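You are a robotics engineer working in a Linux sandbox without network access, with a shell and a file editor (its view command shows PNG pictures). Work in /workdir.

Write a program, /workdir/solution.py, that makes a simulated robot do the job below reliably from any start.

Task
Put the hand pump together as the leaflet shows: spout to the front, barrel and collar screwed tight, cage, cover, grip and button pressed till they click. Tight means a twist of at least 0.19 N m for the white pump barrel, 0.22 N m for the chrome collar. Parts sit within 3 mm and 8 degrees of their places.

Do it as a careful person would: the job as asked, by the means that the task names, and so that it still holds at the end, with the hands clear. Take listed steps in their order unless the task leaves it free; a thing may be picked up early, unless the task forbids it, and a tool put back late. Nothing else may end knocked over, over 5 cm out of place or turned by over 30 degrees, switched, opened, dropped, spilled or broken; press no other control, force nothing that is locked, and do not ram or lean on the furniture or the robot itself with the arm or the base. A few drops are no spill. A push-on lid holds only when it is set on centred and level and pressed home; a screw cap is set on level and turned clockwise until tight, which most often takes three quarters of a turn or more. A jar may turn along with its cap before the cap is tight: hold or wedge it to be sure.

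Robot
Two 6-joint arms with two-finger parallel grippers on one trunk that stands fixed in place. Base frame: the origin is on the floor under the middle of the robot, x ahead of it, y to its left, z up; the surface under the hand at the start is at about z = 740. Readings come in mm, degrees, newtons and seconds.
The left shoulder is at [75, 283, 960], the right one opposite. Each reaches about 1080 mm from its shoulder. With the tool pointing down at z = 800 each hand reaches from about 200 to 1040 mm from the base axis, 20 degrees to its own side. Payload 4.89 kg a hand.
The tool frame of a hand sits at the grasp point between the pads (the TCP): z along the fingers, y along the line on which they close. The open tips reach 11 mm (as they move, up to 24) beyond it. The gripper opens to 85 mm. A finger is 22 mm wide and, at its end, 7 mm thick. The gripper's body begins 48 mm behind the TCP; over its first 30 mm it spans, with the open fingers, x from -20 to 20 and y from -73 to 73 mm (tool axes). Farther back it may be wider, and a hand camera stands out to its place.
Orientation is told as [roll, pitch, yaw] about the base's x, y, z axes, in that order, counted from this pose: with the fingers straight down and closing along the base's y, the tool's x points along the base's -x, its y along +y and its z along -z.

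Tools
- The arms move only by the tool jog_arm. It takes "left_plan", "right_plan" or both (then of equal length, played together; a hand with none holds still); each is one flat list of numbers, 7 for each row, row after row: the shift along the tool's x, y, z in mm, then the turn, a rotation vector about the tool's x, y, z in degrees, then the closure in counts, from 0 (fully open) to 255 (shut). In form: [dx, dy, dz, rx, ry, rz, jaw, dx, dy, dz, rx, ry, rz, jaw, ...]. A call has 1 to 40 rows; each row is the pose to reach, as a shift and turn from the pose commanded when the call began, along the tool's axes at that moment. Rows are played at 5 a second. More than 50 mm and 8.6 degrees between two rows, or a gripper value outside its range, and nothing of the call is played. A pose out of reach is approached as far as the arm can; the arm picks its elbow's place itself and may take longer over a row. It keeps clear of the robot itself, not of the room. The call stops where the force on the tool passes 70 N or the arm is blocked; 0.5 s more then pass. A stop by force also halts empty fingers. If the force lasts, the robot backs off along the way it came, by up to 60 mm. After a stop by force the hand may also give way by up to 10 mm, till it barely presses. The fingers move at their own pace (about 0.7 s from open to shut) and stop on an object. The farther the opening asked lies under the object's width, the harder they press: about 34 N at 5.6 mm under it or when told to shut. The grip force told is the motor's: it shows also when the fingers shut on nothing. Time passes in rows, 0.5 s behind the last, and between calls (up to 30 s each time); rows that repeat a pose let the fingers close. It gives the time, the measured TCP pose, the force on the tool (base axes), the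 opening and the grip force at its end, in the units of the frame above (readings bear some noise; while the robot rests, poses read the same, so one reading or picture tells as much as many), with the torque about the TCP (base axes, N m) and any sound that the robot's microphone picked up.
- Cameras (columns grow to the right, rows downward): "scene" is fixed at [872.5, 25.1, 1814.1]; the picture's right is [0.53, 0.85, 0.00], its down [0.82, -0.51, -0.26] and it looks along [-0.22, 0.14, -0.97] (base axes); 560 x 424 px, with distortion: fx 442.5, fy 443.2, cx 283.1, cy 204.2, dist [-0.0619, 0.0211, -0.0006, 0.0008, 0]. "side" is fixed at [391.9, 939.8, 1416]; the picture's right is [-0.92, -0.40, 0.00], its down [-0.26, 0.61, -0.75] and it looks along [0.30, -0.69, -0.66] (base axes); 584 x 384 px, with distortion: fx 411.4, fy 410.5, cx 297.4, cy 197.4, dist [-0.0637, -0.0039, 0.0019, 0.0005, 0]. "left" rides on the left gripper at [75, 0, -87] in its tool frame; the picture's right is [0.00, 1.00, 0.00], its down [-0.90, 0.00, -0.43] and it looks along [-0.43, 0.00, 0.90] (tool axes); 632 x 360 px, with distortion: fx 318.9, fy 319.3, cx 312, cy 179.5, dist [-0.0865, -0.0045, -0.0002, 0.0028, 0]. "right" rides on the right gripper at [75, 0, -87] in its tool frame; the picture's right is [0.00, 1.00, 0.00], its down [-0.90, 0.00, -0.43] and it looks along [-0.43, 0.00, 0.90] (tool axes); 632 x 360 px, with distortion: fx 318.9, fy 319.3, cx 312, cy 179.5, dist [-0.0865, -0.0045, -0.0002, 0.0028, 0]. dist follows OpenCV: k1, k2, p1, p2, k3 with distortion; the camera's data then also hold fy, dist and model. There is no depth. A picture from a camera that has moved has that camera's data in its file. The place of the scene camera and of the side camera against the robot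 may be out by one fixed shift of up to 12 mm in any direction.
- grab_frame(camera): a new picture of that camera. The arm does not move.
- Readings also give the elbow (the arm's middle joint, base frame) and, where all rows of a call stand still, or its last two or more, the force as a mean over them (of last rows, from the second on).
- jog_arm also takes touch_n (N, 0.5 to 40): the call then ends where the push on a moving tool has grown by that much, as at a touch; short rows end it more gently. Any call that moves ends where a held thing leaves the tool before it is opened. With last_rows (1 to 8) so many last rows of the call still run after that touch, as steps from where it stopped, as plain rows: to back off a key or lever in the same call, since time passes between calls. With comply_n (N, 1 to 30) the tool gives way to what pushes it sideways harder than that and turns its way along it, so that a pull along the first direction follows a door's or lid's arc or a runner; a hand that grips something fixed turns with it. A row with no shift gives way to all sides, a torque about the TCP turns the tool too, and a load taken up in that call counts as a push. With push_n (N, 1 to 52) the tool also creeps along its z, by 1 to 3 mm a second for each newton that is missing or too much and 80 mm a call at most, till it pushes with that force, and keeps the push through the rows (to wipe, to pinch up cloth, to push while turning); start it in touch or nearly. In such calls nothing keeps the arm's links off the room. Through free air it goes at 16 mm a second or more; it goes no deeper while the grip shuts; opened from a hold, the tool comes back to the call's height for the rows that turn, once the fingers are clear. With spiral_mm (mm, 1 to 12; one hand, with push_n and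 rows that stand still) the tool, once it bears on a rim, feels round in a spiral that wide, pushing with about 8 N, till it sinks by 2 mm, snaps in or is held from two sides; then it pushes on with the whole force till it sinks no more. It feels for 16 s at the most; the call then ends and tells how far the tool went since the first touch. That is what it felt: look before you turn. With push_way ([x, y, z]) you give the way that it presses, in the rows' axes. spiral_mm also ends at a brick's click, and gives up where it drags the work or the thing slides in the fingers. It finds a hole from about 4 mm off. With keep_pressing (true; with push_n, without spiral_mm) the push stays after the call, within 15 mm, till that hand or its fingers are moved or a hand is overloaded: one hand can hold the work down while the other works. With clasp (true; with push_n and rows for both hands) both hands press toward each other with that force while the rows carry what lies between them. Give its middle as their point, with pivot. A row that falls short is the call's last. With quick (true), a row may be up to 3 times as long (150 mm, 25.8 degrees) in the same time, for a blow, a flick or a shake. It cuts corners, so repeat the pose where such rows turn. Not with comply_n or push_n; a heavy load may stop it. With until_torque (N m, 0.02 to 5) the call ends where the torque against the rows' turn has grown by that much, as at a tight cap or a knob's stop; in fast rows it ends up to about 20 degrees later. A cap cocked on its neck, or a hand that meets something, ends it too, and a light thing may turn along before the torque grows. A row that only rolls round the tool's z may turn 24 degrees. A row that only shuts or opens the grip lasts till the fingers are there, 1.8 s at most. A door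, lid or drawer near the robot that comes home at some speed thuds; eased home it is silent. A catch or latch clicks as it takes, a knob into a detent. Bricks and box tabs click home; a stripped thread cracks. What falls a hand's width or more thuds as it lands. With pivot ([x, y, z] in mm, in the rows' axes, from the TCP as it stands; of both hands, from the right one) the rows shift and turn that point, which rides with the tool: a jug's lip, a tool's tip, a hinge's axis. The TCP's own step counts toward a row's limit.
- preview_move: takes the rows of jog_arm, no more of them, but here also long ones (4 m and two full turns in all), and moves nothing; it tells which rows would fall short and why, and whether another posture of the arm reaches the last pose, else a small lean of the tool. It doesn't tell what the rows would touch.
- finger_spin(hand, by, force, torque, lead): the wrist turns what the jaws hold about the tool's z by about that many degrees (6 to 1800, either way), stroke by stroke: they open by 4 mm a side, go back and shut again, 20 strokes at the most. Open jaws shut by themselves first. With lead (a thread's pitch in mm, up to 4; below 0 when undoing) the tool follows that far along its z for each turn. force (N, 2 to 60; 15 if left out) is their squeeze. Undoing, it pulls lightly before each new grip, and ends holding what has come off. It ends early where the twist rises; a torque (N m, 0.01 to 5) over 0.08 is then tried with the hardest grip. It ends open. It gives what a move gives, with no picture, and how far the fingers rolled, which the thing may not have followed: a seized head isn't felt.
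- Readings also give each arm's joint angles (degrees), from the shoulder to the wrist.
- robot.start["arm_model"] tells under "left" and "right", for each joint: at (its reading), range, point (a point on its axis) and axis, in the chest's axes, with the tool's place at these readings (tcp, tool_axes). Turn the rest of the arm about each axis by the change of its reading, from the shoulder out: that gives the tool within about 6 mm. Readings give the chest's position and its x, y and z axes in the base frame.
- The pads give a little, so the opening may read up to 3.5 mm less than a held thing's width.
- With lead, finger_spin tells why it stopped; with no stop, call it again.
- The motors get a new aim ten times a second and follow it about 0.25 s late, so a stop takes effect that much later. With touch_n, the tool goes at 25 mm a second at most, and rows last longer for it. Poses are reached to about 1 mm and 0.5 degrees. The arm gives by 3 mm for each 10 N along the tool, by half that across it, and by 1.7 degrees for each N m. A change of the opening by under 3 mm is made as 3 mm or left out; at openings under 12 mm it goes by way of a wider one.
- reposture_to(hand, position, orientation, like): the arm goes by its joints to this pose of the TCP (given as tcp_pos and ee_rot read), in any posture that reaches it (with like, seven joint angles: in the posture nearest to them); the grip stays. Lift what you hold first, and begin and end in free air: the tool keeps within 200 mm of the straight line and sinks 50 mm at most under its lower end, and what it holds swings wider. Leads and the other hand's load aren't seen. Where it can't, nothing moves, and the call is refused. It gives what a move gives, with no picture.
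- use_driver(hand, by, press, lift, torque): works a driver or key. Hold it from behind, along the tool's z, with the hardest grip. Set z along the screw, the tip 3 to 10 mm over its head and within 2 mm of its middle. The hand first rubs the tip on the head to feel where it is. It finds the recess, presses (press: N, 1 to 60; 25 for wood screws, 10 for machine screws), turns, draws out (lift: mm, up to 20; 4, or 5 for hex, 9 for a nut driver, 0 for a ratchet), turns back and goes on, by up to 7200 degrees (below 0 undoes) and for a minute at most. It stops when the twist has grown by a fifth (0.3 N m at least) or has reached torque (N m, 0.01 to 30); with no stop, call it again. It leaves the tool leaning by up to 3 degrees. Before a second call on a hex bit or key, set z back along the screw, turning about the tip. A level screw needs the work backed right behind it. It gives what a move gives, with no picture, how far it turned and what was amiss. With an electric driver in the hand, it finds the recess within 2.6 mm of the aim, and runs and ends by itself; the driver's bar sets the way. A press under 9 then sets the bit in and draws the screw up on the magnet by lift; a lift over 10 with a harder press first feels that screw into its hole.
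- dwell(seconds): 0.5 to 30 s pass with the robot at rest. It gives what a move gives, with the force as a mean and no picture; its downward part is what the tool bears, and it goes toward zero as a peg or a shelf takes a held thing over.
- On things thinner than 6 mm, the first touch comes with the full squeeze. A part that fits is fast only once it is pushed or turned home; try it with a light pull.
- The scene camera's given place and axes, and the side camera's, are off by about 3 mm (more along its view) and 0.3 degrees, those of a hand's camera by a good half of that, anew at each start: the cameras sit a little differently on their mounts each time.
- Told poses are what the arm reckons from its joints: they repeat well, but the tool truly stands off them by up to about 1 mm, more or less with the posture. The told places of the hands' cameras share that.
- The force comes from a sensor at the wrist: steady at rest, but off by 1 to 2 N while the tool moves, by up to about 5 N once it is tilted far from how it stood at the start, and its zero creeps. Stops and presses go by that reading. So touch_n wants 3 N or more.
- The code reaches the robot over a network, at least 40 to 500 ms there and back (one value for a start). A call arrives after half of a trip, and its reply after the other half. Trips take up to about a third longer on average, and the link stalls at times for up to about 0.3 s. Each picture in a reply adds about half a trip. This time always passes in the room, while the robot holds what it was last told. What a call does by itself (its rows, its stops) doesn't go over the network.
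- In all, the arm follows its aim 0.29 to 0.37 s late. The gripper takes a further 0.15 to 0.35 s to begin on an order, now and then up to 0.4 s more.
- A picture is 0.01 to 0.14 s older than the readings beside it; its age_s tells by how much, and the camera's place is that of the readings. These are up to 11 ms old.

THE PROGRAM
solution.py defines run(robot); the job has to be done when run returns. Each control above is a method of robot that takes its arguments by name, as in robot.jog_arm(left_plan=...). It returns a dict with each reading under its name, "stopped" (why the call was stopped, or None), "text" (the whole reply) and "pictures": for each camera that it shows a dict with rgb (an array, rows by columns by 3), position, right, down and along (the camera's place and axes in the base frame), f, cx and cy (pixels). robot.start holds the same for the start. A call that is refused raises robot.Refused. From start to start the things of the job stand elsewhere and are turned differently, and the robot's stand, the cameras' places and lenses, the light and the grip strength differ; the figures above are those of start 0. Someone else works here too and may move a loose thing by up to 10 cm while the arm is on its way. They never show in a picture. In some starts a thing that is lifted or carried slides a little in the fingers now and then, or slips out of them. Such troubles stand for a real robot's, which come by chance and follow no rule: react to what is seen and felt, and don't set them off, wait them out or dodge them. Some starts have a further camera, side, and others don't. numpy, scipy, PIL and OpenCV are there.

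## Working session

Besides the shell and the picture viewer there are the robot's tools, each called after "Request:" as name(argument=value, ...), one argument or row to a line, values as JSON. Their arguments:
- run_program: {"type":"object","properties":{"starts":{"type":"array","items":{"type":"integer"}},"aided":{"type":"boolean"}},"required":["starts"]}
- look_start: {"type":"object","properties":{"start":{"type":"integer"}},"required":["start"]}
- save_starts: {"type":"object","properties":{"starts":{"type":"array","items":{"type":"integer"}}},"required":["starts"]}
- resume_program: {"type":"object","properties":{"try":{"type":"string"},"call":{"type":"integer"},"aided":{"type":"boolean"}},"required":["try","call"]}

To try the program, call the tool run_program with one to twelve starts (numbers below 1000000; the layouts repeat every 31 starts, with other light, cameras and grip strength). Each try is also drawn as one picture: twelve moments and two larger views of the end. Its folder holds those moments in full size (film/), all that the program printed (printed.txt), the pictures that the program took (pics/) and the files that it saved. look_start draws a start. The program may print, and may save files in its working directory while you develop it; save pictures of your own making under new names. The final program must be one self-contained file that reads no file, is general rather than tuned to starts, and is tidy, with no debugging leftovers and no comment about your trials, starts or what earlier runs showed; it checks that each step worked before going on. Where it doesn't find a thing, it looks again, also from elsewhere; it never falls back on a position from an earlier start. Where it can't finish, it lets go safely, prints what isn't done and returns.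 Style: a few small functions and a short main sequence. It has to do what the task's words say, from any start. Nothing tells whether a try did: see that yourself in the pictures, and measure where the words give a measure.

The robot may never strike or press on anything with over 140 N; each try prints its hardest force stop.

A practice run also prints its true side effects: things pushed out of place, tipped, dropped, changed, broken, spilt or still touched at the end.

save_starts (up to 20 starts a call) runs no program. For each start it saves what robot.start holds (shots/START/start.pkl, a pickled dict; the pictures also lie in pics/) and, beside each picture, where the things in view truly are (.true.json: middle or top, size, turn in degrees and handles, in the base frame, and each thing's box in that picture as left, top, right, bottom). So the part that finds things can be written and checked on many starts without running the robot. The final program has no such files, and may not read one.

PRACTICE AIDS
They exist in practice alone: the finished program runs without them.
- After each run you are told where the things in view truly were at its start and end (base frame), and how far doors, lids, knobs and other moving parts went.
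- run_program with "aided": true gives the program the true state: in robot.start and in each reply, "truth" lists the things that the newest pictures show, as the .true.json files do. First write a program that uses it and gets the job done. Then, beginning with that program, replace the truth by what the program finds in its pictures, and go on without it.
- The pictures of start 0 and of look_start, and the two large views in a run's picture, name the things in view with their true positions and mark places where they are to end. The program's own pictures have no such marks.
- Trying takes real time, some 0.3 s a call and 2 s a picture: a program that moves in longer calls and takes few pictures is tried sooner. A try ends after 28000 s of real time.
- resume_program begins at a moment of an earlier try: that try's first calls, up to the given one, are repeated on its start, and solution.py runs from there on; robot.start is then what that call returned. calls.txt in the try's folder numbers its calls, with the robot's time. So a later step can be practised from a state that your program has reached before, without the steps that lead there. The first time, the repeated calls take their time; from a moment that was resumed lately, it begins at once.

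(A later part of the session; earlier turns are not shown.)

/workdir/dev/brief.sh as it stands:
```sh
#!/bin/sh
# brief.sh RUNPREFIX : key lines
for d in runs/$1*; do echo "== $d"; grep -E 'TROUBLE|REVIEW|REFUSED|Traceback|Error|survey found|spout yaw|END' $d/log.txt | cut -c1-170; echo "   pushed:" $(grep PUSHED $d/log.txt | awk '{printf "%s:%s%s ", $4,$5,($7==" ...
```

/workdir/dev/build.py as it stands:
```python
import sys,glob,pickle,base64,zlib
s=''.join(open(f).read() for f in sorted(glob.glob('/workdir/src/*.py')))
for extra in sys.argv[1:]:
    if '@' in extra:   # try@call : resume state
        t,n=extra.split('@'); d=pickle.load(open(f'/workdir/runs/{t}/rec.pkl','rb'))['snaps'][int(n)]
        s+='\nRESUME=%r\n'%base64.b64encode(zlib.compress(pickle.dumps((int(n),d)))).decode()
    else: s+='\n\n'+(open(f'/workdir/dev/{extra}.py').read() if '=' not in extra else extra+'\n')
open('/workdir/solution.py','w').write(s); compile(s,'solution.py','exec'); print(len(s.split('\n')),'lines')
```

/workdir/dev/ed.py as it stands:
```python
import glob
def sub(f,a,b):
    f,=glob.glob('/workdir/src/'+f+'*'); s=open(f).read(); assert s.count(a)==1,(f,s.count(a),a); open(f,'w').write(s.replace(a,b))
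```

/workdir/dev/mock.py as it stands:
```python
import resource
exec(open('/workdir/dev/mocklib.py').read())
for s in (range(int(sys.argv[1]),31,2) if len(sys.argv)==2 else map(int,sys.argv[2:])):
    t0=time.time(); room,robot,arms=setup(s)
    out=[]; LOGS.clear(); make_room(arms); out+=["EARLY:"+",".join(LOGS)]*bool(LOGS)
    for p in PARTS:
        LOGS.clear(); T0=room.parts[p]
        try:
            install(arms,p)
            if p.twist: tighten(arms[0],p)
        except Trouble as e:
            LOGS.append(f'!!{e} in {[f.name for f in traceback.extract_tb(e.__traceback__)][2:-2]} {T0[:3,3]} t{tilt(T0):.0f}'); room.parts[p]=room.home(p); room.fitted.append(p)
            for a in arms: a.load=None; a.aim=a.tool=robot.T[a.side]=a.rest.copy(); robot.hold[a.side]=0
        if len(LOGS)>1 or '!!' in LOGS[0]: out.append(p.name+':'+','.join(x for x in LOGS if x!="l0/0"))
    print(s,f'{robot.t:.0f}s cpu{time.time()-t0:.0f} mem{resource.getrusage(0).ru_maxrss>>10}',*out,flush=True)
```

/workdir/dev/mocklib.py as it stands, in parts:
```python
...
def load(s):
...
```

```bash
cd /workdir; d=$(ls -d runs/* | tail -1); echo $d; grep -E "SEAL|TROUBLE" $d/log.txt | cut -c1-220
```

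```text
runs/042_start131
[303 758s] SEAL 0 0 w19.1 30.3/w19.1 30.2/w19.1 30.1/w19.1 29.4/w23.5 [744.0, 80.0, 922.0] t1 up False w24.9 [744.0, 80.0, 932.0] t1
[308 766s] SEAL 0 0 w24.9 0.0/w24.9 [744.0, 80.0, 892.0] t1 up False w24.9 [743.0, 80.0, 931.0] t1
[313 774s] SEAL 0 0.7 w24.9 -0.3/w24.9 [744.0, 81.0, 892.0] t1 up False w24.9 [744.0, 81.0, 931.0] t1
[321 782s] SEAL 0 -0.7 w24.9 28.3/w24.9 28.3/w24.9 28.3/w24.9 28.2/w24.9 [744.0, 80.0, 921.0] t1 up False w24.9 [744.0, 80.0, 931.0] t1
[329 794s] SEAL 0.7 0 w24.9 28.0/w24.9 27.9/w24.9 27.9/w24.9 -0.2/w24.9 [745.0, 80.0, 892.0] t1 up False w24.9 [745.0, 80.0, 931.0] t1
[334 802s] SEAL -0.7 0 w24.9 -0.5/w24.9 [743.0, 80.0, 892.0] t1 up False w24.9 [743.0, 80.0, 931.0] t1
[339 810s] SEAL 0 0 w24.9 -0.3/w24.9 [744.0, 80.0, 892.0] t1 up False w24.9 [744.0, 80.0, 931.0] t1
[344 817s] SEAL 0 1.4 w24.9 -0.3/w24.9 [744.0, 81.0, 892.0] t1 up False w24.9 [744.0, 82.0, 932.0] t1
[352 826s] SEAL 0 -1.4 w24.9 29.1/w24.9 29.0/w24.9 29.0/w24.9 28.9/w24.9 [745.0, 79.0, 921.0] t1 up False w24.9 [745.0, 79.0, 932.0] t1
[360 834s] SEAL 1.4 0 w24.9 28.7/w24.9 28.0/w24.9 27.9/w24.9 27.6/w24.9 [745.0, 80.0, 920.0] t2 up False w24.9 [745.0, 80.0, 932.0] t2
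[365 842s] SEAL -1.4 0 w24.9 -0.4/w24.9 [742.0, 80.0, 892.0] t2 up False w24.9 [742.0, 80.0, 931.0] t2
[370 850s] SEAL 0 0 w24.9 -0.5/w24.9 [744.0, 80.0, 892.0] t2 up False w24.9 [744.0, 80.0, 932.0] t2
[378 859s] SEAL 0 2.1 w24.9 28.3/w24.9 28.4/w24.9 28.3/w24.9 28.3/w24.9 [744.0, 82.0, 921.0] t1 up False w24.9 [744.0, 82.0, 932.0] t1
[386 867s] SEAL 0 -2.1 w24.9 29.8/w24.9 29.8/w24.9 29.7/w24.9 29.6/w24.9 [745.0, 78.0, 922.0] t2 up False w24.9 [744.0, 78.0, 932.0] t1
[394 875s] SEAL 2.1 0 w24.9 28.3/w24.9 28.3/w24.9 28.2/w24.9 28.2/w24.9 [746.0, 80.0, 921.0] t2 up False w24.9 [746.0, 81.0, 932.0] t2
[399 883s] SEAL -2.1 0 w24.9 -0.2/w24.9 [742.0, 80.0, 892.0] t2 up False w24.9 [742.0, 80.0, 931.0] t2
[404 891s] SEAL 0 0 w24.9 -0.2/w24.9 [744.0, 80.0, 892.0] t2 up False w24.9 [744.0, 80.0, 931.0] t2
```

```bash
cd /workdir; python3 - <<'E'
import sys; sys.path.insert(0,'dev')
from ed import sub
sub('b_','0.4, 149, 33, straddle=15)','0.4, 149, 6, straddle=15)')
E
python3 dev/mock.py 0 13 2>&1 | tail -3 | cut -c1-400; python3 dev/build.py debug
```

```text
13 1197s cpu32 mem165 barrel:!!the barrel does not get tight in [] [706. 272. 740.] t0 gasket:r20/20,l20/20 plunger:l8/8 bush:l15/15 collar:!!the collar does not get tight in [] [803.  47. 748.] t0 valve:r38/38 cover:r1/90,l45/45
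1807 lines
```

Request:
run_program(
  starts=[131,1015,1018,13,22,103,112,120],
  aided=true,
)

```text
start 131: the program ran to its end; ended at 1247 s after 494 calls; force stops 0; side effects: none; picture: runs/043_start131/film.png
truly, at the start (base frame, mm): blue valve ball middle [833.0, -263.0, 756.0], turned 101.0 degrees; black gasket middle [890.0, 7.0, 742.0], turned -83.0 degrees; chrome spout middle [655.0, 388.0, 758.0], turned -77.0 degrees; green outlet valve middle [736.0, -252.0, 757.0], turned 148.0 degrees; orange plunger middle [911.0, -163.0, 789.0], turned 41.0 degrees; grey guide bush middle [605.0, -266.0, 756.0], turned 84.0 degrees; red rod seal middle [657.0, -6.0, 742.0], turned -42.0 degrees; yellow ball cage middle [600.0, -181.0, 759.0], turned -45.0 degrees; white pump barrel middle [668.0, 194.0, 785.0], turned -83.0 degrees; chrome valve cover middle [671.0, -211.0, 759.0], turned 37.0 degrees; chrome collar middle [738.0, -105.0, 765.0], turned 96.0 degrees; black ribbed grip middle [642.0, 294.0, 750.0], turned -134.0 degrees; grey grip button middle [749.0, -164.0, 763.0], turned -90.0 degrees; small draining board middle [714.0, -159.0, 750.0], turned -90.0 degrees
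truly, at the end (base frame, mm): blue valve ball middle [744.0, 80.0, 809.0], turned 120.0 degrees; black gasket middle [745.0, 80.0, 837.0], turned -57.0 degrees; chrome spout middle [710.0, 80.0, 857.0], turned -89.0 degrees; green outlet valve middle [689.0, 80.0, 876.0], turned 175.0 degrees; orange plunger middle [744.0, 80.0, 871.0], turned 58.0 degrees; grey guide bush middle [744.0, 80.0, 881.0], turned 120.0 degrees; red rod seal middle [744.0, 80.0, 892.0], turned -106.0 degrees; yellow ball cage middle [744.0, 80.0, 811.0], turned -9.0 degrees; white pump barrel middle [744.0, 80.0, 835.0], turned -75.0 degrees; chrome valve cover middle [688.0, 80.0, 879.0], turned 72.0 degrees; chrome collar middle [744.0, 80.0, 884.0], turned 119.0 degrees; black ribbed grip middle [744.0, 80.0, 918.0], turned -131.0 degrees; grey grip button middle [744.0, 80.0, 929.0], turned -57.0 degrees; red outlet valve middle [629.0, 645.0, 758.0], turned -90.0 degrees; white hose elbow middle [689.0, 600.0, 769.0], turned -90.0 degrees; blue inlet valve middle [629.0, 700.0, 758.0], turned -90.0 degrees
The barrel is tight at 1.06 N m.
The collar is tight at 0.60 N m.
The pump is put together.

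start 1015: the program ran to its end; ended at 1175 s after 489 calls; force stops 0; side effects: none; picture: runs/043_start1015/film.png
truly, at the start (base frame, mm): blue valve ball middle [604.0, 410.0, 748.0], turned 90.0 degrees; black gasket middle [935.0, -2.0, 742.0], turned 82.0 degrees; chrome spout middle [689.0, 607.0, 758.0], turned -94.0 degrees; green outlet valve middle [781.0, -44.0, 757.0], turned -126.0 degrees; orange plunger middle [856.0, 268.0, 789.0], turned 107.0 degrees; grey guide bush middle [942.0, 175.0, 748.0], turned -77.0 degrees; red rod seal middle [631.0, -84.0, 750.0], turned -95.0 degrees; yellow ball cage middle [613.0, 38.0, 759.0], turned -90.0 degrees; white pump barrel middle [717.0, 468.0, 785.0], turned -87.0 degrees; chrome valve cover middle [696.0, -65.0, 759.0], turned -133.0 degrees; chrome collar middle [748.0, 113.0, 765.0], turned -90.0 degrees; black ribbed grip middle [605.0, 489.0, 750.0], turned -75.0 degrees; grey grip button middle [731.0, 26.0, 761.0], turned 38.0 degrees; small draining board middle [718.0, 38.0, 750.0], turned -90.0 degrees
truly, at the end (base frame, mm): blue valve ball middle [744.0, 280.0, 809.0], turned 71.0 degrees; black gasket middle [743.0, 281.0, 837.0], turned 104.0 degrees; chrome spout middle [710.0, 280.0, 857.0], turned -91.0 degrees; orange plunger middle [745.0, 280.0, 871.0], turned 113.0 degrees; grey guide bush middle [744.0, 280.0, 881.0], turned -72.0 degrees; red rod seal middle [745.0, 280.0, 892.0], turned -74.0 degrees; yellow ball cage middle [744.0, 280.0, 811.0], turned -73.0 degrees; white pump barrel middle [744.0, 280.0, 835.0], turned -102.0 degrees; chrome valve cover middle [688.0, 280.0, 879.0], turned -101.0 degrees; chrome collar middle [744.0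, 280.0, 884.0], turned -85.0 degrees; black ribbed grip middle [745.0, 280.0, 918.0], turned -89.0 degrees; grey grip button middle [745.0, 280.0, 929.0], turned 28.0 degrees; white hose elbow middle [689.0, 799.0, 769.0], turned -90.0 degrees; hand pump leaflet middle [892.0, 531.0, 873.0], turned -91.0 degrees; red outlet valve middle [629.0, 845.0, 758.0], turned -90.0 degrees
The barrel is tight at 1.07 N m.
the gasket slipped out of the fingers
the collar slipped out of the fingers
The collar is tight at 0.45 N m.
The pump is put together.

start 1018: the program ran to its end; ended at 1410 s after 529 calls; force stops 0; side effects: none; picture: runs/043_start1018/film.png
truly, at the start (base frame, mm): blue valve ball middle [678.0, 291.0, 748.0], turned 70.0 degrees; black gasket middle [962.0, 99.0, 747.0], turned -26.0 degrees; chrome spout middle [764.0, 549.0, 758.0], turned -93.0 degrees; green outlet valve middle [752.0, 156.0, 757.0], turned 123.0 degrees; orange plunger middle [715.0, 235.0, 789.0], turned 85.0 degrees; grey guide bush middle [753.0, -107.0, 748.0], turned 176.0 degrees; red rod seal middle [839.0, 184.0, 742.0], turned 15.0 degrees; yellow ball cage middle [689.0, 45.0, 759.0], turned -90.0 degrees; white pump barrel middle [774.0, 434.0, 767.0], turned -134.0 degrees; chrome valve cover middle [759.0, -35.0, 759.0], turned -90.0 degrees; chrome collar middle [824.0, 120.0, 765.0], turned -90.0 degrees; black ribbed grip middle [673.0, 412.0, 750.0], turned 148.0 degrees; grey grip button middle [812.0, 21.0, 760.0], turned -113.0 degrees; small draining board middle [794.0, 45.0, 750.0], turned -90.0 degrees; hand pump leaflet middle [947.0, 543.0, 873.0], turned -90.0 degrees
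truly, at the end (base frame, mm): blue valve ball middle [794.0, 280.0, 809.0], turned 67.0 degrees; black gasket middle [794.0, 281.0, 837.0], turned -12.0 degrees; chrome spout middle [760.0, 279.0, 857.0], turned -90.0 degrees; orange plunger middle [794.0, 280.0, 871.0], turned 93.0 degrees; grey guide bush middle [794.0, 280.0, 881.0], turned -160.0 degrees; red rod seal middle [794.0, 280.0, 892.0], turned 75.0 degrees; yellow ball cage middle [794.0, 280.0, 811.0], turned -63.0 degrees; white pump barrel middle [794.0, 280.0, 835.0], turned 50.0 degrees; chrome valve cover middle [738.0, 280.0, 879.0], turned -68.0 degrees; chrome collar middle [794.0, 280.0, 884.0], turned -88.0 degrees; black ribbed grip middle [794.0, 280.0, 918.0], turned 146.0 degrees; grey grip button middle [794.0, 280.0, 929.0], turned -14.0 degrees; white hose elbow middle [739.0, 799.0, 769.0], turned -90.0 degrees
The barrel is tight at 0.54 N m.
the seal slipped out of the fingers
The collar is tight at 0.49 N m.
The pump is put together.

start 13: the program ran to its end; ended at 1393 s after 541 calls; force stops 0; side effects: none; picture: runs/043_start13/film.png
truly, at the start (base frame, mm): blue valve ball middle [606.0, 240.0, 748.0], turned 56.0 degrees; black gasket middle [962.0, -133.0, 742.0], turned 116.0 degrees; chrome spout middle [715.0, 514.0, 758.0], turned -48.0 degrees; green outlet valve middle [1007.0, 36.0, 749.0], turned 173.0 degrees; orange plunger middle [956.0, 161.0, 789.0], turned 160.0 degrees; grey guide bush middle [832.0, -141.0, 756.0], turned -36.0 degrees; red rod seal middle [624.0, 157.0, 742.0], turned 145.0 degrees; yellow ball cage middle [672.0, -34.0, 759.0], turned -88.0 degrees; white pump barrel middle [706.0, 272.0,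 785.0], turned -67.0 degrees; chrome valve cover middle [738.0, -181.0, 752.0], turned -178.0 degrees; chrome collar middle [803.0, 47.0, 765.0], turned -88.0 degrees; black ribbed grip middle [719.0, 360.0, 750.0], turned -146.0 degrees; grey grip button middle [812.0, -33.0, 763.0], turned -88.0 degrees; small draining board middle [777.0, -29.0, 750.0], turned -88.0 degrees
truly, at the end (base frame, mm): blue valve ball middle [794.0, 180.0, 809.0], turned 59.0 degrees; black gasket middle [795.0, 180.0, 837.0], turned 160.0 degrees; chrome spout middle [760.0, 180.0, 857.0], turned -90.0 degrees; green outlet valve middle [739.0, 180.0, 876.0], turned -159.0 degrees; orange plunger middle [795.0, 180.0, 871.0], turned 118.0 degrees; grey guide bush middle [794.0, 180.0, 881.0], turned -18.0 degrees; red rod seal middle [794.0, 180.0, 892.0], turned 164.0 degrees; yellow ball cage middle [794.0, 180.0, 811.0], turned -58.0 degrees; white pump barrel middle [794.0, 180.0, 835.0], turned -73.0 degrees; chrome valve cover middle [739.0, 180.0, 879.0], turned 8.0 degrees; chrome collar middle [794.0, 180.0, 884.0], turned -85.0 degrees; black ribbed grip middle [795.0, 180.0, 918.0], turned -158.0 degrees; grey grip button middle [795.0, 180.0, 929.0], turned -70.0 degrees; red outlet valve middle [679.0, 745.0, 758.0], turned -90.0 degrees; white hose elbow middle [739.0, 699.0, 769.0], turned -90.0 degrees; blue inlet valve middle [679.0, 800.0, 758.0], turned -90.0 degrees
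The barrel is tight at 1.25 N m.
The collar is tight at 0.46 N m.
The pump is put together.

start 22: the program ran to its end; ended at 1399 s after 585 calls; force stops 0; side effects: none; picture: runs/043_start22/film.png
truly, at the start (base frame, mm): blue valve ball middle [932.0, -104.0, 756.0], turned 147.0 degrees; black gasket middle [652.0, 70.0, 742.0], turned -112.0 degrees; chrome spout middle [680.0, 402.0, 758.0], turned -102.0 degrees; green outlet valve middle [730.0, 22.0, 749.0], turned 141.0 degrees; orange plunger middle [991.0, 97.0, 789.0], turned 96.0 degrees; grey guide bush middle [848.0, -302.0, 748.0], turned -179.0 degrees; red rod seal middle [877.0, 58.0, 742.0], turned -100.0 degrees; yellow ball cage middle [673.0, -140.0, 759.0], turned -8.0 degrees; white pump barrel middle [673.0, 169.0, 785.0], turned -122.0 degrees; chrome valve cover middle [743.0, -232.0, 759.0], turned 165.0 degrees; chrome collar middle [824.0, -80.0, 765.0], turned -90.0 degrees; black ribbed grip middle [671.0, 310.0, 750.0], turned -71.0 degrees; grey grip button middle [829.0, -160.0, 763.0], turned -90.0 degrees
truly, at the end (base frame, mm): blue valve ball middle [794.0, 80.0, 809.0], turned 39.0 degrees; black gasket middle [795.0, 80.0, 837.0], turned -96.0 degrees; chrome spout middle [759.0, 80.0, 857.0], turned -89.0 degrees; green outlet valve middle [737.0, 80.0, 876.0], turned 162.0 degrees; grey guide bush middle [794.0, 80.0, 881.0], turned -32.0 degrees; red rod seal middle [794.0, 80.0, 892.0], turned -86.0 degrees; yellow ball cage middle [794.0, 80.0, 811.0], turned 26.0 degrees; white pump barrel middle [794.0, 80.0, 835.0], turned -109.0 degrees; chrome valve cover middle [738.0, 80.0, 879.0], turned -177.0 degrees; chrome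 collar middle [794.0, 80.0, 884.0], turned -86.0 degrees; black ribbed grip middle [795.0, 80.0, 918.0], turned -80.0 degrees; grey grip button middle [795.0, 80.0, 929.0], turned -102.0 degrees; red outlet valve middle [679.0, 645.0, 758.0], turned -90.0 degrees; white hose elbow middle [739.0, 599.0, 769.0], turned -90.0 degrees; blue inlet valve middle [679.0, 700.0, 758.0], turned -90.0 degrees; brass thumb nut middle [739.0, 675.0, 755.0], turned -90.0 degrees
The barrel is tight at 0.79 N m.
The collar is tight at 0.51 N m.
The pump is put together.

start 103: the program ran to its end; ended at 1602 s after 543 calls; force stops 0; side effects: none; picture: runs/043_start103/film.png
truly, at the start (base frame, mm): blue valve ball middle [568.0, -115.0, 748.0], turned 170.0 degrees; black gasket middle [922.0, 22.0, 742.0], turned -88.0 degrees; chrome spout middle [642.0, 398.0, 758.0], turned -159.0 degrees; green outlet valve middle [609.0, 40.0, 749.0], turned 24.0 degrees; orange plunger middle [806.0, -193.0, 797.0], turned 36.0 degrees; grey guide bush middle [651.0, -300.0, 748.0], turned -152.0 degrees; red rod seal middle [689.0, 55.0, 742.0], turned -65.0 degrees; yellow ball cage middle [649.0, -138.0, 759.0], turned -89.0 degrees; white pump barrel middle [712.0, 263.0, 767.0], turned 125.0 degrees; chrome valve cover middle [725.0, -161.0, 759.0], turned 128.0 degrees; chrome collar middle [791.0, -42.0, 765.0], turned 172.0 degrees; black ribbed grip middle [618.0, 276.0, 750.0], turned -89.0 degrees; grey grip button middle [790.0, -141.0, 763.0], turned -89.0 degrees; small draining board middle [754.0, -136.0, 750.0], turned -89.0 degrees
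truly, at the end (base frame, mm): blue valve ball middle [744.0, 80.0, 809.0], turned -160.0 degrees; black gasket middle [745.0, 81.0, 837.0], turned -132.0 degrees; chrome spout middle [709.0, 80.0, 857.0], turned -90.0 degrees; green outlet valve middle [688.0, 80.0, 876.0], turned 42.0 degrees; orange plunger middle [745.0, 80.0, 871.0], turned 55.0 degrees; grey guide bush middle [745.0, 80.0, 881.0], turned -107.0 degrees; red rod seal middle [744.0, 80.0, 892.0], turned -76.0 degrees; yellow ball cage middle [744.0, 80.0, 811.0], turned -53.0 degrees; white pump barrel middle [744.0, 80.0, 835.0], turned 168.0 degrees; chrome valve cover middle [688.0, 80.0, 879.0], turned 173.0 degrees; chrome collar middle [744.0, 80.0, 884.0], turned 175.0 degrees; black ribbed grip middle [745.0, 80.0, 918.0], turned -89.0 degrees; grey grip button middle [745.0, 80.0, 929.0], turned -65.0 degrees; red outlet valve middle [629.0, 645.0, 758.0], turned -90.0 degrees; white hose elbow middle [689.0, 599.0, 769.0], turned -90.0 degrees; blue inlet valve middle [629.0, 700.0, 758.0], turned -90.0 degrees
The barrel is tight at 0.61 N m.
The collar is tight at 0.96 N m.
The pump is put together.

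start 112: the program ran to its end; ended at 1305 s after 514 calls; force stops 0; side effects: none; picture: runs/043_start112/film.png
truly, at the start (base frame, mm): blue valve ball middle [832.0, 150.0, 748.0], turned -52.0 degrees; black gasket middle [705.0, 174.0, 742.0], turned -14.0 degrees; chrome spout middle [687.0, 540.0, 758.0], turned 106.0 degrees; green outlet valve middle [994.0, -121.0, 749.0], turned -113.0 degrees; orange plunger middle [812.0, -155.0, 789.0], turned 156.0 degrees; grey guide bush middle [814.0, -83.0, 756.0], turned 27.0 degrees; red rod seal middle [891.0, -137.0, 748.0], turned 121.0 degrees; yellow ball cage middle [689.0, -5.0, 759.0], turned -90.0 degrees; white pump barrel middle [776.0, 382.0, 785.0], turned -60.0 degrees; chrome valve cover middle [742.0, -66.0, 759.0], turned -99.0 degrees; chrome collar middle [813.0, 82.0, 765.0], turned -67.0 degrees; black ribbed grip middle [670.0, 399.0, 750.0], turned -53.0 degrees; grey grip button middle [829.0, -10.0, 763.0], turned -90.0 degrees; small draining board middle [794.0, -5.0, 750.0], turned -90.0 degrees
truly, at the end (base frame, mm): blue valve ball middle [794.0, 230.0, 809.0], turned 8.0 degrees; black gasket middle [794.0, 230.0, 837.0], turned -17.0 degrees; chrome spout middle [760.0, 230.0, 857.0], turned -89.0 degrees; green outlet valve middle [739.0, 229.0, 876.0], turned -73.0 degrees; orange plunger middle [794.0, 230.0, 871.0], turned 167.0 degrees; grey guide bush middle [794.0, 230.0, 881.0], turned 45.0 degrees; red rod seal middle [794.0, 230.0, 892.0], turned 84.0 degrees; yellow ball cage middle [794.0, 230.0, 811.0], turned -66.0 degrees; white pump barrel middle [794.0, 230.0, 835.0], turned -62.0 degrees; chrome valve cover middle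 [738.0, 229.0, 879.0], turned -69.0 degrees; chrome collar middle [794.0, 230.0, 884.0], turned -74.0 degrees; black ribbed grip middle [794.0, 230.0, 918.0], turned -65.0 degrees; grey grip button middle [794.0, 230.0, 929.0], turned -68.0 degrees; white hose elbow middle [739.0, 749.0, 769.0], turned -90.0 degrees; red outlet valve middle [679.0, 795.0, 758.0], turned -90.0 degrees
The barrel is tight at 0.52 N m.
The collar is tight at 1.06 N m.
The pump is put together.

start 120: the program ran to its end; ended at 1454 s after 588 calls; force stops 0; side effects: none; picture: runs/043_start120/film.png
truly, at the start (base frame, mm): blue valve ball middle [878.0, 111.0, 748.0], turned -2.0 degrees; black gasket middle [687.0, -191.0, 750.0], turned 80.0 degrees; chrome spout middle [718.0, 485.0, 758.0], turned 44.0 degrees; green outlet valve middle [716.0, 123.0, 749.0], turned -57.0 degrees; orange plunger middle [713.0, 207.0, 789.0], turned 85.0 degrees; grey guide bush middle [726.0, -245.0, 753.0], turned -22.0 degrees; red rod seal middle [641.0, 177.0, 742.0], turned -93.0 degrees; yellow ball cage middle [730.0, -110.0, 759.0], turned -91.0 degrees; white pump barrel middle [767.0, 331.0, 767.0], turned 112.0 degrees; chrome valve cover middle [799.0, -191.0, 759.0], turned -91.0 degrees; chrome collar middle [866.0, -37.0, 765.0], turned -91.0 degrees; black ribbed grip middle [652.0, 316.0, 750.0], turned -150.0 degrees; grey grip button middle [870.0, -117.0, 763.0], turned -91.0 degrees; hand pump leaflet middle [938.0, 370.0, 873.0], turned -90.0 degrees; small draining board middle [835.0, -112.0, 750.0], turned -91.0 degrees
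truly, at the end (base frame, mm): blue valve ball middle [794.0, 130.0, 809.0], turned -30.0 degrees; black gasket middle [794.0, 131.0, 837.0], turned 108.0 degrees; chrome spout middle [759.0, 130.0, 857.0], turned -91.0 degrees; green outlet valve middle [737.0, 130.0, 876.0], turned -48.0 degrees; orange plunger middle [794.0, 130.0, 871.0], turned 97.0 degrees; grey guide bush middle [794.0, 130.0, 881.0], turned 21.0 degrees; red rod seal middle [794.0, 130.0, 892.0], turned -145.0 degrees; yellow ball cage middle [794.0, 130.0, 811.0], turned -58.0 degrees; white pump barrel middle [794.0, 130.0, 835.0], turned 168.0 degrees; chrome valve cover middle [738.0, 130.0, 879.0], turned -57.0 degrees; chrome collar middle [794.0, 130.0, 884.0], turned -94.0 degrees; black ribbed grip middle [794.0, 130.0, 918.0], turned -159.0 degrees; grey grip button middle [794.0, 130.0, 929.0], turned -99.0 degrees; red outlet valve middle [679.0, 695.0, 758.0], turned -90.0 degrees; white hose elbow middle [739.0, 650.0, 769.0], turned -90.0 degrees; blue inlet valve middle [679.0, 750.0, 758.0], turned -90.0 degrees
The barrel is tight at 1.00 N m.
the fingers did not get the seal
The collar is tight at 0.51 N m.
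The pump is put together.
```

```bash
cd /workdir; sh dev/brief.sh 043; grep -h "seated seal" runs/043*/log.txt; cat runs/043*/printed.txt | grep tight
```

```text
== runs/043_start1015
[22 26s] survey found 13
[148 390s] !! TROUBLE the gasket slipped out of the fingers ['pick', 'slide', 'play']
[313 721s] !! TROUBLE the collar slipped out of the fingers ['seat', 'travel', 'play']
[344 862s] spout yaw -0.8 seat [689.3 281.1 838.8] -91.0
[361 918s] spout yaw -0.9 seat [689.5 281.1 839. ] -91.0
[489 1175s] END cpu 69
   pushed: ball:-0.5 cage:-0.2c barrel:0.3 gasket:-0.2 spout:-0.5 plunger:-0.3 bush:-0.3 seal:-0.3 collar:0.3 valve:-0.6 cover:-0.5c grip:-0.4c button:-0.3c
== runs/043_start1018
[22 31s] survey found 13
[312 826s] !! TROUBLE the seal slipped out of the fingers ['seat', 'travel', 'play']
[381 1060s] spout yaw -0.9 seat [738.8 280.  838.8] -91.0
[399 1122s] spout yaw -1.2 seat [739. 280. 839.] -91.0
[529 1410s] END cpu 80
   pushed: ball:0.2 cage:0.5c barrel:0.9 gasket:0.1 spout:0.2 plunger:0.1 bush:0.3 seal:0.0 collar:0.9 valve:-0.0 cover:-0.2c grip:0.2c button:0.1c
== runs/043_start103
[22 38s] survey found 13
[388 1192s] spout yaw -2.7 seat [689.3  81.6 838.9] -92.0
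[401 1228s] spout yaw -0.4 seat [688.8  79.9 838.8] -90.0
[418 1288s] spout yaw -0.6 seat [689.   80.  838.8] -90.0
[543 1602s] END cpu 98
   pushed: ball:0.1 cage:0.2c barrel:0.8 gasket:0.0 spout:0.2 plunger:-0.0 bush:0.2 seal:0.0 collar:0.6 valve:-0.2 cover:-0.0c grip:-0.0c button:-0.1c
== runs/043_start112
[22 29s] survey found 13
[356 941s] spout yaw -3.4 seat [738.8 231.7 839.1] -93.0
[369 972s] spout yaw 0.2 seat [738.8 229.3 838.9] -89.0
[387 1028s] spout yaw 0.1 seat [738.9 229.3 839.1] -89.0
[514 1305s] END cpu 77
   pushed: ball:-0.1 cage:0.2c barrel:0.4 gasket:0.0 spout:-0.2 plunger:-0.1 bush:-0.2 seal:-0.2 collar:0.1 valve:-0.4 cover:-0.4c grip:-0.1c button:-0.3c
== runs/043_start120
[22 30s] survey found 13
[321 798s] !! TROUBLE the fingers did not get the seal ['pick']
[417 1067s] spout yaw -2.6 seat [739.2 131.5 838.5] -92.0
[429 1093s] spout yaw -0.6 seat [738.7 129.8 838.9] -90.0
[445 1153s] spout yaw -1.0 seat [739.  130.  838.9] -91.0
[588 1454s] END cpu 103
   pushed: ball:-0.3 cage:0.1c barrel:0.5 gasket:-0.2 spout:-0.3 plunger:-0.4 bush:-0.3 seal:-0.3c collar:0.8 valve:-0.2 cover:-0.0c grip:-0.2c button:-0.4c
== runs/043_start13
[22 30s] survey found 13
[349 947s] spout yaw -1.1 seat [739.3 180.  838.6] -90.0
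[361 973s] spout yaw -0.6 seat [739.5 179.8 838.8] -90.0
[385 1036s] spout yaw -0.4 seat [739.7 179.6 838.8] -90.0
[541 1393s] END cpu 90
   pushed: ball:0.1 cage:0.5c barrel:0.9 gasket:0.1 spout:0.2 plunger:0.1 bush:0.2 seal:0.1 collar:0.5 valve:-0.0 cover:0.1c grip:0.1c button:0.2c
== runs/043_start131
[22 29s] survey found 13
[333 897s] spout yaw -1.6 seat [689.1  80.1 838.7] -91.0
[345 922s] spout yaw -0.2 seat [689.5  80.  838.7] -89.0
[362 972s] spout yaw -0.4 seat [689.7  80.1 838.8] -89.0
[494 1247s] END cpu 77
   pushed: ball:-0.1 cage:0.1c barrel:0.6 gasket:0.0 spout:-0.2 plunger:-0.4 bush:-0.1 seal:-0.2 collar:0.4 valve:-0.1 cover:-0.2c grip:-0.2c button:-0.1c
== runs/043_start22
[22 28s] survey found 13
[411 1034s] spout yaw -1.4 seat [739.5  80.1 838.7] -91.0
[423 1058s] spout yaw 0.2 seat [738.9  79.6 838.9] -89.0
[439 1106s] spout yaw -0.1 seat [739.2  79.9 838.9] -90.0
[585 1398s] END cpu 93
   pushed: ball:-0.0 cage:0.2c barrel:0.7 gasket:-0.1 spout:0.0 plunger:-0.1 bush:0.0 seal:0.0 collar:0.6 valve:-0.2 cover:-0.2c grip:-0.1c button:-0.0c
[292 680s] seated seal [ 0.7 -0.6  0.5]
[343 902s] seated seal [-0.2 -0.  -0.1]
[351 1029s] seated seal [ 0.1 -0.2 -0.2]
[318 791s] seated seal [0.5 0.  0.1]
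[361 881s] seated seal [-1.4  0.4 -0.2]
[312 799s] seated seal [ 0.1 -0.2 -0.1]
[296 750s] seated seal [ 0.4  0.2 -0.4]
[374 890s] seated seal [ 1.3 -0.1 -0. ]
The barrel is tight at 1.07 N m.
The collar is tight at 0.45 N m.
The barrel is tight at 0.54 N m.
The collar is tight at 0.49 N m.
The barrel is tight at 0.61 N m.
The collar is tight at 0.96 N m.
The barrel is tight at 0.52 N m.
The collar is tight at 1.06 N m.
The barrel is tight at 1.00 N m.
The collar is tight at 0.51 N m.
The barrel is tight at 1.25 N m.
The collar is tight at 0.46 N m.
The barrel is tight at 1.06 N m.
The collar is tight at 0.60 N m.
The barrel is tight at 0.79 N m.
The collar is tight at 0.51 N m.
```

```bash
cd /workdir; grep -ho "heard:.*" runs/043*/log.txt | cut -c1-80 | sort | uniq -c; awk '/INSTALL seal/,/INSTALL collar/' runs/043_start120/log.txt | sed 's/stopped in row.*asked[^h]*//' | cut -c1-190 | head -70
```

```text
      1 heard: pop
     33 heard: snap
      1 heard: thud
[309 773s] ==== INSTALL seal last jog_arm
[310 776s]      . jog l 9  [646.2  55.9 812.6] [0.  0.  0.4] F [ 0.7 -0.4  1.1] w 84.8 0.1 
[312 780s]      . jog l 16  [646.3  55.8 812.6] [  0.    0.  104.9] F [ 0.7 -0.1  1.3] w 84.8 0.1 
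[314 786s]      . jog l 24  [569.8 103.4 812.5] [  0.1   0.  -59. ] F [ 0.6 -0.1  0.8] w 84.8 0.0 
[315 789s]      . jog l 9  [647.   55.5 812.7] [  0.1   0.  -89.9] F [ 0.1 -0.3  1.3] w 84.8 0.1 
[316 789s]   examine 0.89 seal at [646.2  55.5 742.5] tilt 0.0 err [ 0.2 -0.5  0.5] true tilt 0
[316 789s]   examine 0.89 seal at [646.2  55.5 742.5] tilt 0.0 err [ 0.2 -0.5  0.5] true tilt 0
[316 789s] located seal at [646.2  55.5 742.5] tilt 0.0 err [ 0.2 -0.5  0.5] true tilt 0
[316 789s] pick left seal lean 0 tool tilt 0 [ 0.   0.  24.3]
[317 793s]      . jog l 11  [646.9  55.5 813.7] [  0.2   0.  -24. ] F [ 0.7 -0.3  0.8] w 36.0 0.0 
[319 794s]      . jog l 2  [645.9  55.8 789.4] [  0.2   0.  -24.1] F [0.5 0.  1.5] w 35.5 0.0 
[320 797s]      . jog l 6 {'touch_n': 4} [646.   55.7 762.8] [  0.2   0.  -24.1] F [0.9 0.3 2.2] w 36.0 0.1 
[321 798s]      . jog l 1  [645.7  55.1 763.9] [  0.    0.  -24.1] F [-0.6 -1.2  6.1] w 16.8 0.1 
[321 798s] !! TROUBLE the fingers did not get the seal ['pick']
[321 798s] recover left
[322 800s]      . jog l 1  [645.7  55.2 763.9] [  0.1   0.  -24.1] F [0.7 0.2 1.2] w 24.8 0.2 
[323 802s]      . jog l 3  [646.   55.5 802.1] [  0.1   0.  -24.1] F [ 0.5 -0.2  0.7] w 24.8 0.0 
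[323 802s] recover right
[323 802s] ==== INSTALL seal last jog_arm
[324 805s]      . jog l 12  [646.4  55.3 811.7] [ 0.1  0.  -0.1] F [0.3 0.2 1.2] w 84.8 0.0 
[326 809s]      . jog l 16  [646.5  55.2 812. ] [  0.2   0.  105.3] F [0.7 0.2 0.9] w 84.8 0.0 
[328 815s]      . jog l 25  [569.5 103.2 812.3] [  0.    0.  -59.9] F [0.9 0.  1.1] w 84.8 0.0 
[329 818s]      . jog l 9  [646.2  55.4 812.6] [  0.    0.  -89.9] F [0.7 0.  0.9] w 84.8 0.1 
[330 818s]   examine -0.69 seal at [652.5  49.4 750.5] tilt 0.0 err [-49.5  -9.6   8.5] true tilt 0
[331 820s]      . jog l 5  [646.1  55.9 912.6] [  0.    0.  -89.9] F [ 0.5 -0.2  0.3] w 84.8 0.0 
[333 825s]      . jog l 16  [587.5  92.1 898.4] [-18.1 -16.   17.7] F [ 0.3 -0.6  1.5] w 84.8 0.0 
[335 829s]      . jog l 13  [646.3  55.4 912.3] [ 0.1 -0.1 89.9] F [0.1 0.3 1. ] w 84.8 0.0 
[337 831s]      . jog l 6  [702.   58.5 842.3] [ 0.1 -0.1 89.9] F [ 0.9 -0.4  1.4] w 84.8 0.0 
[339 838s]      . jog l 30  [702.3  59.  842.1] [ -0.1  -0.1 -74.8] F [0.8 0.  1.6] w 84.8 0.0 
[341 845s]      . jog l 28  [666.6  79.1 798.6] [-35.9  -0.4  60.2] F [ 0.3 -0.8  2.1] w 84.8 0.1 
[342 845s]   examine 0.89 seal at [701.7  58.7 742.5] tilt 0.0 err [-0.3 -0.3  0.5] true tilt 0
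[342 845s]   examine 0.90 seal at [701.7  58.7 742.5] tilt 0.0 err [-0.3 -0.3  0.5] true tilt 0
[342 845s] located seal at [701.7  58.7 742.5] tilt 0.0 err [-0.3 -0.3  0.5] true tilt 0
[342 845s] pick left seal lean 0 tool tilt 0 [ 0.   0.  24.3]
[343 850s]      . jog l 14  [701.6  58.8 814.1] [-0.1  0.  35.9] F [ 0.1 -0.2  1.3] w 36.4 0.1 
[345 852s]      . jog l 2  [701.9  58.7 789.1] [-0.1  0.  35.9] F [0.9 0.  1.1] w 36.4 0.1 
[346 854s]      . jog l 6 {'touch_n': 4} [701.7  58.7 762.7] [-0.1  0.  35.9] F [ 0.8 -0.2  2.3] w 36.4 0.0 
[347 856s]      . jog l 1  [701.6  58.7 764. ] [-0.1  0.  35.9] F [0.1 0.4 6.1] w 20.1 11.9 
[348 857s]      . jog l 4  [701.6  58.9 797.2] [-0.1  0.  35.9] F [ 0.9 -0.1  0.8] w 20.1 11.4 
[348 857s] seat seal
[349 862s]      . jog l 19  [793.9 130.4 965.3] [-0.2  0.   0.1] F [ 1.  -0.5  1. ] w 20.1 12.1 
[350 862s]   hold seal at [794.  130.3 943.8] tilt 0.2 err [ 0.   0.3 -0.2] true tilt 0 changed [0. 0. 0. 0. 0. 0.]
[351 864s]      . jog l 3  [794.  130.1 948.6] [-0.2  0.   0.1] F [0.9 0.6 1.5] w 20.1 11.7 
[352 866s]      . jog l 13 {'touch_n': 5} [793.9 130.1 943. ] [-0.2  0.   0.1] F [0.7 0.2 2.2] w 20.1 11.3 he commanded pose now li
[353 867s]      . jog l 11 {'touch_n': 5} [794.  130.1 942.7] [-0.2  0.   0.1] F [0.5 0.4 1.1] w 23.1 23.2 he commanded pose now li heard: pop
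[354 868s]      . jog l 4 {'touch_n': 15} [793.9 130.2 952. ] [-0.2  0.   0.1] F [ 0.8 -0.1  0.2] w 24.8 40.8  heard: snap
[355 870s]      . jog l 2  [795.3 130.4 949. ] [-0.2  0.   0.1] F [0.7 0.1 1.4] w 24.8 40.8 
[356 872s]      . jog l 13 {'touch_n': 5} [795.8 130.5 941.2] [-0.2  0.   0.1] F [0.5 0.  1.4] w 24.8 40.2 he commanded pose now li
[357 873s]      . jog l 11 {'touch_n': 5} [795.4 130.7 940.6] [-0.2  0.   0.1] F [ 0.3 -0.2  1.6] w 24.8 40.7 he commanded pose now li
[358 875s]      . jog l 5 {'touch_n': 15} [795.2 130.3 952.2] [-0.2  0.   0.1] F [0.4 0.5 0.6] w 24.8 41.0 
[359 876s]      . jog l 2  [792.6 130.2 949.3] [-0.2  0.   0.1] F [ 0.5 -0.7  0.8] w 24.8 40.9 
[360 878s]      . jog l 13 {'touch_n': 5} [792.7 130.3 940.6] [-0.2  0.   0.1] F [0.8 0.2 0.8] w 24.8 41.0 he commanded pose now li
[361 881s]      . jog l 11 {'touch_n': 5} [792.5 130.7 912.8] [0.1 0.2 0.1] F [0.6 0.5 2.7] w 24.8 41.2 he commanded pose now l
[361 881s] seated seal [-1.4  0.4 -0.2]
[362 882s]      . jog l 1  [792.5 130.7 912.8] [0.1 0.3 0.1] F [0.7 0.4 1.4] w 33.7 0.1 
[363 884s]      . jog l 3  [792.2 130.6 952.9] [0.1 0.2 0.1] F [0.8 0.3 0.7] w 33.7 0.1 
[364 885s]      . jog l 3  [793.5 130.2 964. ] [0.1 0.2 0.1] F [0.6 0.3 0.8] w 14.8 0.1 
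[365 886s]      . jog l 2  [793.3 130.2 952.1] [0.1 0.3 0.1] F [0.5 0.4 1.8] w 14.8 0.0 
[366 890s]      . jog l 13 {'touch_n': 7} [794.2 130.  918. ] [ 0.1 -0.2  0.1] F [0.1 0.4 3.1] w 14.8 0.1 he commanded pose now l
[367 891s]      . jog l 1  [794.2 130.  918. ] [ 0.2 -0.2  0.1] F [0.5 0.1 1.4] w 24.8 0.1 
[368 893s]      . jog l 3  [794.4 130.1 964.3] [ 0.2 -0.2  0.1] F [0.3 0.2 0.5] w 24.8 0.1 
[368 893s] PUSHED seal -0.3 clicked True
[368 893s] ==== INSTALL collar last jog_arm
```

```bash
cd /workdir; for f in runs/0[234]*/log.txt; do awk -v f=$f '/==== INSTALL/{p=$5} /heard:/{s=$0; sub(/.*heard:/,"",s); if (s!~/^ snap$/ || (p!="cage"&&p!="cover"&&p!="grip"&&p!="button")) print f,$1,p,s}' $f; done | cut -c6-120; python3 - <<'E'
import pickle
d=pickle.load(open('/workdir/runs/043_start120/rec.pkl','rb'))
for e in d['views']:
    if 340<e['n']<380: print(e['n'],e['by'],{k:(e['truth'][k]['centre'],e['truth'][k]['yaw']) for k in ('cage','plunger','bush','barrel')})
E
```

```text
021_start0/log.txt [140 gasket  thud, thud
023_start2/log.txt [117 barrel  thud
023_start2/log.txt [118 barrel  thud
029_start10/log.txt [262 plunger  thud
029_start10/log.txt [263 plunger  thud, thud
029_start11/log.txt [320 bush  thud
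029_start18/log.txt [218 plunger  thud
029_start8/log.txt [267 seal  thud
032_start5/log.txt [455 grip  snap, pop
032_start6/log.txt [567 button  pop
033_start23/log.txt [245 gasket  thud
033_start24/log.txt [556 button  thud
033_start24/log.txt [557 button  thud
040_start131/log.txt [306 collar  thud, thud
043_start1018/log.txt [312 seal  thud
043_start120/log.txt [353 seal  pop
043_start120/log.txt [354 seal  snap
342 look_at {'cage': ([794.0, 130.0, 811.0], -58.0), 'plunger': ([794.0, 131.0, 871.0], 97.0), 'bush': ([794.0, 131.0, 881.0], 21.0), 'barrel': ([794.0, 130.0, 835.0], 168.0)}
344 pick {'cage': ([794.0, 130.0, 811.0], -58.0), 'plunger': ([794.0, 131.0, 871.0], 97.0), 'bush': ([794.0, 131.0, 881.0], 21.0), 'barrel': ([794.0, 130.0, 835.0], 168.0)}
350 check_hold {'cage': ([794.0, 130.0, 811.0], -58.0), 'plunger': ([794.0, 131.0, 871.0], 97.0), 'bush': ([794.0, 131.0, 881.0], 21.0), 'barrel': ([794.0, 130.0, 835.0], 168.0)}
370 look_at {'cage': ([794.0, 130.0, 811.0], -58.0), 'plunger': ([794.0, 131.0, 871.0], 97.0), 'bush': ([794.0, 130.0, 881.0], 21.0), 'barrel': ([794.0, 130.0, 835.0], 168.0)}
372 look_at {'cage': ([794.0, 130.0, 811.0], -58.0), 'plunger': ([794.0, 131.0, 871.0], 97.0), 'bush': ([794.0, 130.0, 881.0], 21.0), 'barrel': ([794.0, 130.0, 835.0], 168.0)}
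375 look_at {'cage': ([794.0, 130.0, 811.0], -58.0), 'plunger': ([794.0, 131.0, 871.0], 97.0), 'bush': ([794.0, 130.0, 881.0], 21.0), 'barrel': ([794.0, 130.0, 835.0], 168.0)}
377 pick {'cage': ([794.0, 130.0, 811.0], -58.0), 'plunger': ([794.0, 131.0, 871.0], 97.0), 'bush': ([794.0, 130.0, 881.0], 21.0), 'barrel': ([794.0, 130.0, 835.0], 168.0)}
```

```bash
cd /workdir; grep -B6 -A14 "snap, pop" runs/032_start5/log.txt | sed 's/stopped in row.*asked; the commanded pose now li*//' | cut -c1-170; echo ------; grep -B12 -A14 "heard: pop" runs/032_start6/log.txt | sed 's/stopped in row.*asked; the commanded pose now li*//' | cut -c1-170; grep -c "heard: snap" runs/032_start[56]/log.txt; grep "heard" runs/032_start[56]/log.txt | awk '{print $1,$NF}'
```

```text
[449 1222s]      . jog l 1  [744.2 230.5 936.3] [0.1 0.  0.3] F [-1.2 -0.2  1.4] w 54.9 0.0 
[450 1224s]      . jog l 3  [743.6 230.6 976. ] [ 0.1 -0.1  0.3] F [-0.8  0.4  0.6] w 54.9 0.0 
[451 1226s]      . jog l 3  [744.2 230.  970.1] [ 0.1  0.  -0.1] F [-1.3  0.3  0.9] w 0.0 37.2 
[452 1227s]      . jog l 2  [744.3 229.7 957.5] [ 0.1  0.  -0.1] F [-1.6 -0.5  1.4] w 0.0 36.6 
[453 1229s]      . jog l 6 {'touch_n': 7} [744.6 229.8 947.7] [ 0.1  0.  -0.1] F [-1.8  0.   2.7] w 0.0 35.6 
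[454 1230s]      . jog l 3 {'touch_n': 7} [744.5 229.7 947.6] [ 0.1  0.  -0.1] F [-1.5  0.2  2.6] w 0.0 36.1 
[455 1233s]      . jog l 8 {'push_n': 22} [744.1 229.6 945.9] [ 0.1 -0.3 -0.1] F [-2.6  1.3 20.9] w 0.0 35.4  heard: snap, pop
[456 1234s]      . jog l 2  [744.2 229.7 946.1] [ 0.1 -0.1 -0.1] F [-2.4  0.9 11.8] w 0.0 35.9  heard: snap
[457 1236s]      . jog l 3 {'touch_n': 7} [744.1 229.8 946.3] [-0.2 -0.1 -0.1] F [-1.1  0.9  2.2] w 0.0 35.8 
[458 1237s]      . jog l 2  [743.9 229.5 969.3] [-0.2  0.2 -0.1] F [-1.1  0.2  0.8] w 0.0 36.7 
[458 1237s] PUSHED grip 0.3 clicked True
[458 1237s] ==== INSTALL button last jog_arm
[459 1240s]      . jog l 12  [778.4  -9.4 833.2] [ -0.1   0.2 -14.6] F [-1.   0.6  1.4] w 84.8 0.0 
[461 1245s]      . jog l 18  [778.3  -9.4 833.6] [  -0.1   -0.2 -134.8] F [-1.2  0.2  0.7] w 84.8 0.0 
[463 1250s]      . jog l 21  [778.2  -9.4 833.5] [ 0.   0.1 27.4] F [-1.1  0.3  0.8] w 84.8 0.0 
[464 1254s]      . jog l 12  [778.1  -9.5 833.1] [  0.1   0.1 104.9] F [-1.1  0.4  0.3] w 84.8 0.0 
[465 1254s]   examine 0.64 button at [778.9 -10.1 762.8] tilt 0.0 err [-0.1 -0.1 -0.2] true tilt 0
[465 1254s]   examine 0.63 button at [778.9 -10.  762.8] tilt 0.0 err [-0.1 -0.  -0.2] true tilt 0
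[465 1254s] located button at [778.9 -10.1 762.8] tilt 0.0 err [-0.1 -0.1 -0.2] true tilt 0
[465 1254s] pick left button lean 0 tool tilt 0 [ 0.   0.  30.3]
[466 1261s]      . jog l 18  [779.  -10.2 836.7] [ -0.1   0.1 -18. ] F [-0.8  0.2  0.3] w 42.9 0.0 
------
[557 1450s]      . jog l 2  [843.5 180.8 957.7] [-0.1 -0.1  0. ] F [ 0.1 -1.2  0.3] w 0.0 39.0 
[558 1452s]      . jog l 6 {'touch_n': 7} [844.  180.5 947.7] [-0.1 -0.1  0. ] F [-0.3 -0.8  1.4] w 0.0 38.2 
[559 1454s]      . jog l 3 {'touch_n': 7} [844.  180.5 947.7] [-0.1 -0.1  0. ] F [-0.4 -0.5  1.5] w 0.0 38.0 
[560 1456s]      . jog l 8 {'push_n': 22} [844.7 180.1 946.9] [ 0.  -0.2  0. ] F [-2.8  0.  21.8] w 0.0 37.9 
[561 1458s]      . jog l 2  [844.2 180.2 947.1] [ 0.  -0.2  0. ] F [-1.5 -0.8 15. ] w 0.0 37.8 
[562 1459s]      . jog l 3 {'touch_n': 7} [844.3 180.2 947.7] [0.1 0.2 0. ] F [-1.3 -0.8  3.3] w 0.0 38.2 
[563 1462s]      . jog l 8 {'push_n': 36} [844.6 180.2 945.9] [ 0.  -0.4  0. ] F [-5.2  0.3 37. ] w 0.0 37.5  heard: snap
[564 1463s]      . jog l 2  [844.4 180.3 945.9] [ 0.  -0.4  0. ] F [-2.6 -0.4 28.1] w 0.0 37.6 
[565 1464s]      . jog l 2 {'touch_n': 7} [844.5 180.2 945.8] [ 0.1 -0.3  0. ] F [-2.3 -0.9 34.4] w 0.0 37.5 
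[566 1465s]      . jog l 2  [842.7 180.7 949.4] [0.3 1.  0. ] F [-0.2 -0.7  0.2] w 0.0 38.6 
[566 1465s] PUSHED grip -0.2 clicked True
[566 1465s] ==== INSTALL button last jog_arm
[567 1469s]      . jog l 14  [850.1 -63.7 832. ] [ -3.7 -11.3 -14.6] F [-0.6 -0.8  0.1] w 84.8 0.0  heard: pop
[569 1474s]      . jog l 18  [850.2 -63.7 832.3] [  11.7    2.8 -134.6] F [ 0.  -1.   0.3] w 84.8 0.0 
[571 1479s]      . jog l 21  [850.2 -63.5 832. ] [-10.7  -5.9  28.2] F [-0.5 -1.2  0.1] w 84.8 0.0 
[572 1482s]      . jog l 12  [849.7 -63.3 831.7] [ -8.3   9.  104.2] F [-0.2 -1.  -0.5] w 84.8 0.1 
[573 1482s]   examine 0.65 button at [862.4 -70.1 762.8] tilt 0.0 err [ 0.4 -0.1 -0.2] true tilt 0
[573 1482s]   examine 0.66 button at [862.3 -69.6 762.8] tilt 0.0 err [ 0.3  0.4 -0.2] true tilt 0
[573 1482s] located button at [862.3 -69.6 762.8] tilt 0.0 err [ 0.3  0.4 -0.2] true tilt 0
[573 1482s] pick left button lean 15 tool tilt 15 [-2.2 -1.3 25.9]
[574 1492s]      . jog l 20  [853.3 -64.  830.7] [ -0.3 -14.9 -30. ] F [ 0.1 -1.2  0.2] w 42.5 0.0 
[576 1493s]      . jog l 2  [859.  -68.  806.4] [ -0.1 -15.1 -30. ] F [-1.  -1.6  1. ] w 42.5 0.0 
[577 1496s]      . jog l 6 {'touch_n': 4} [864.6 -70.7 781.7] [ -0.1 -15.1 -30. ] F [-0.7 -1.2  0. ] w 42.5 0.1 
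[578 1498s]      . jog l 1  [864.6 -70.7 782. ] [ -0.1 -15.1 -30. ] F [-0.7 -1.1  0.2] w 32.0 46.7 
[579 1499s]      . jog l 4  [864.5 -70.9 816.9] [ -0.1 -15.1 -30. ] F [-0.9 -1.4  0. ] w 32.0 47.3 
[579 1499s] set_down left [712. 276. 740.] tilt 0
[580 1508s]      . jog l 40  [715.4 275.7 801.4] [  0.1 -15.1 -12.6] F [-1.1 -1.2  0.2] w 32.0 47.6 
runs/032_start5/log.txt:5
runs/032_start6/log.txt:4
runs/032_start5/log.txt:[117 snap
runs/032_start5/log.txt:[428 snap
runs/032_start5/log.txt:[455 pop
runs/032_start5/log.txt:[456 snap
runs/032_start5/log.txt:[481 snap
runs/032_start6/log.txt:[117 snap
runs/032_start6/log.txt:[533 snap
runs/032_start6/log.txt:[563 snap
runs/032_start6/log.txt:[567 pop
runs/032_start6/log.txt:[609 snap
```

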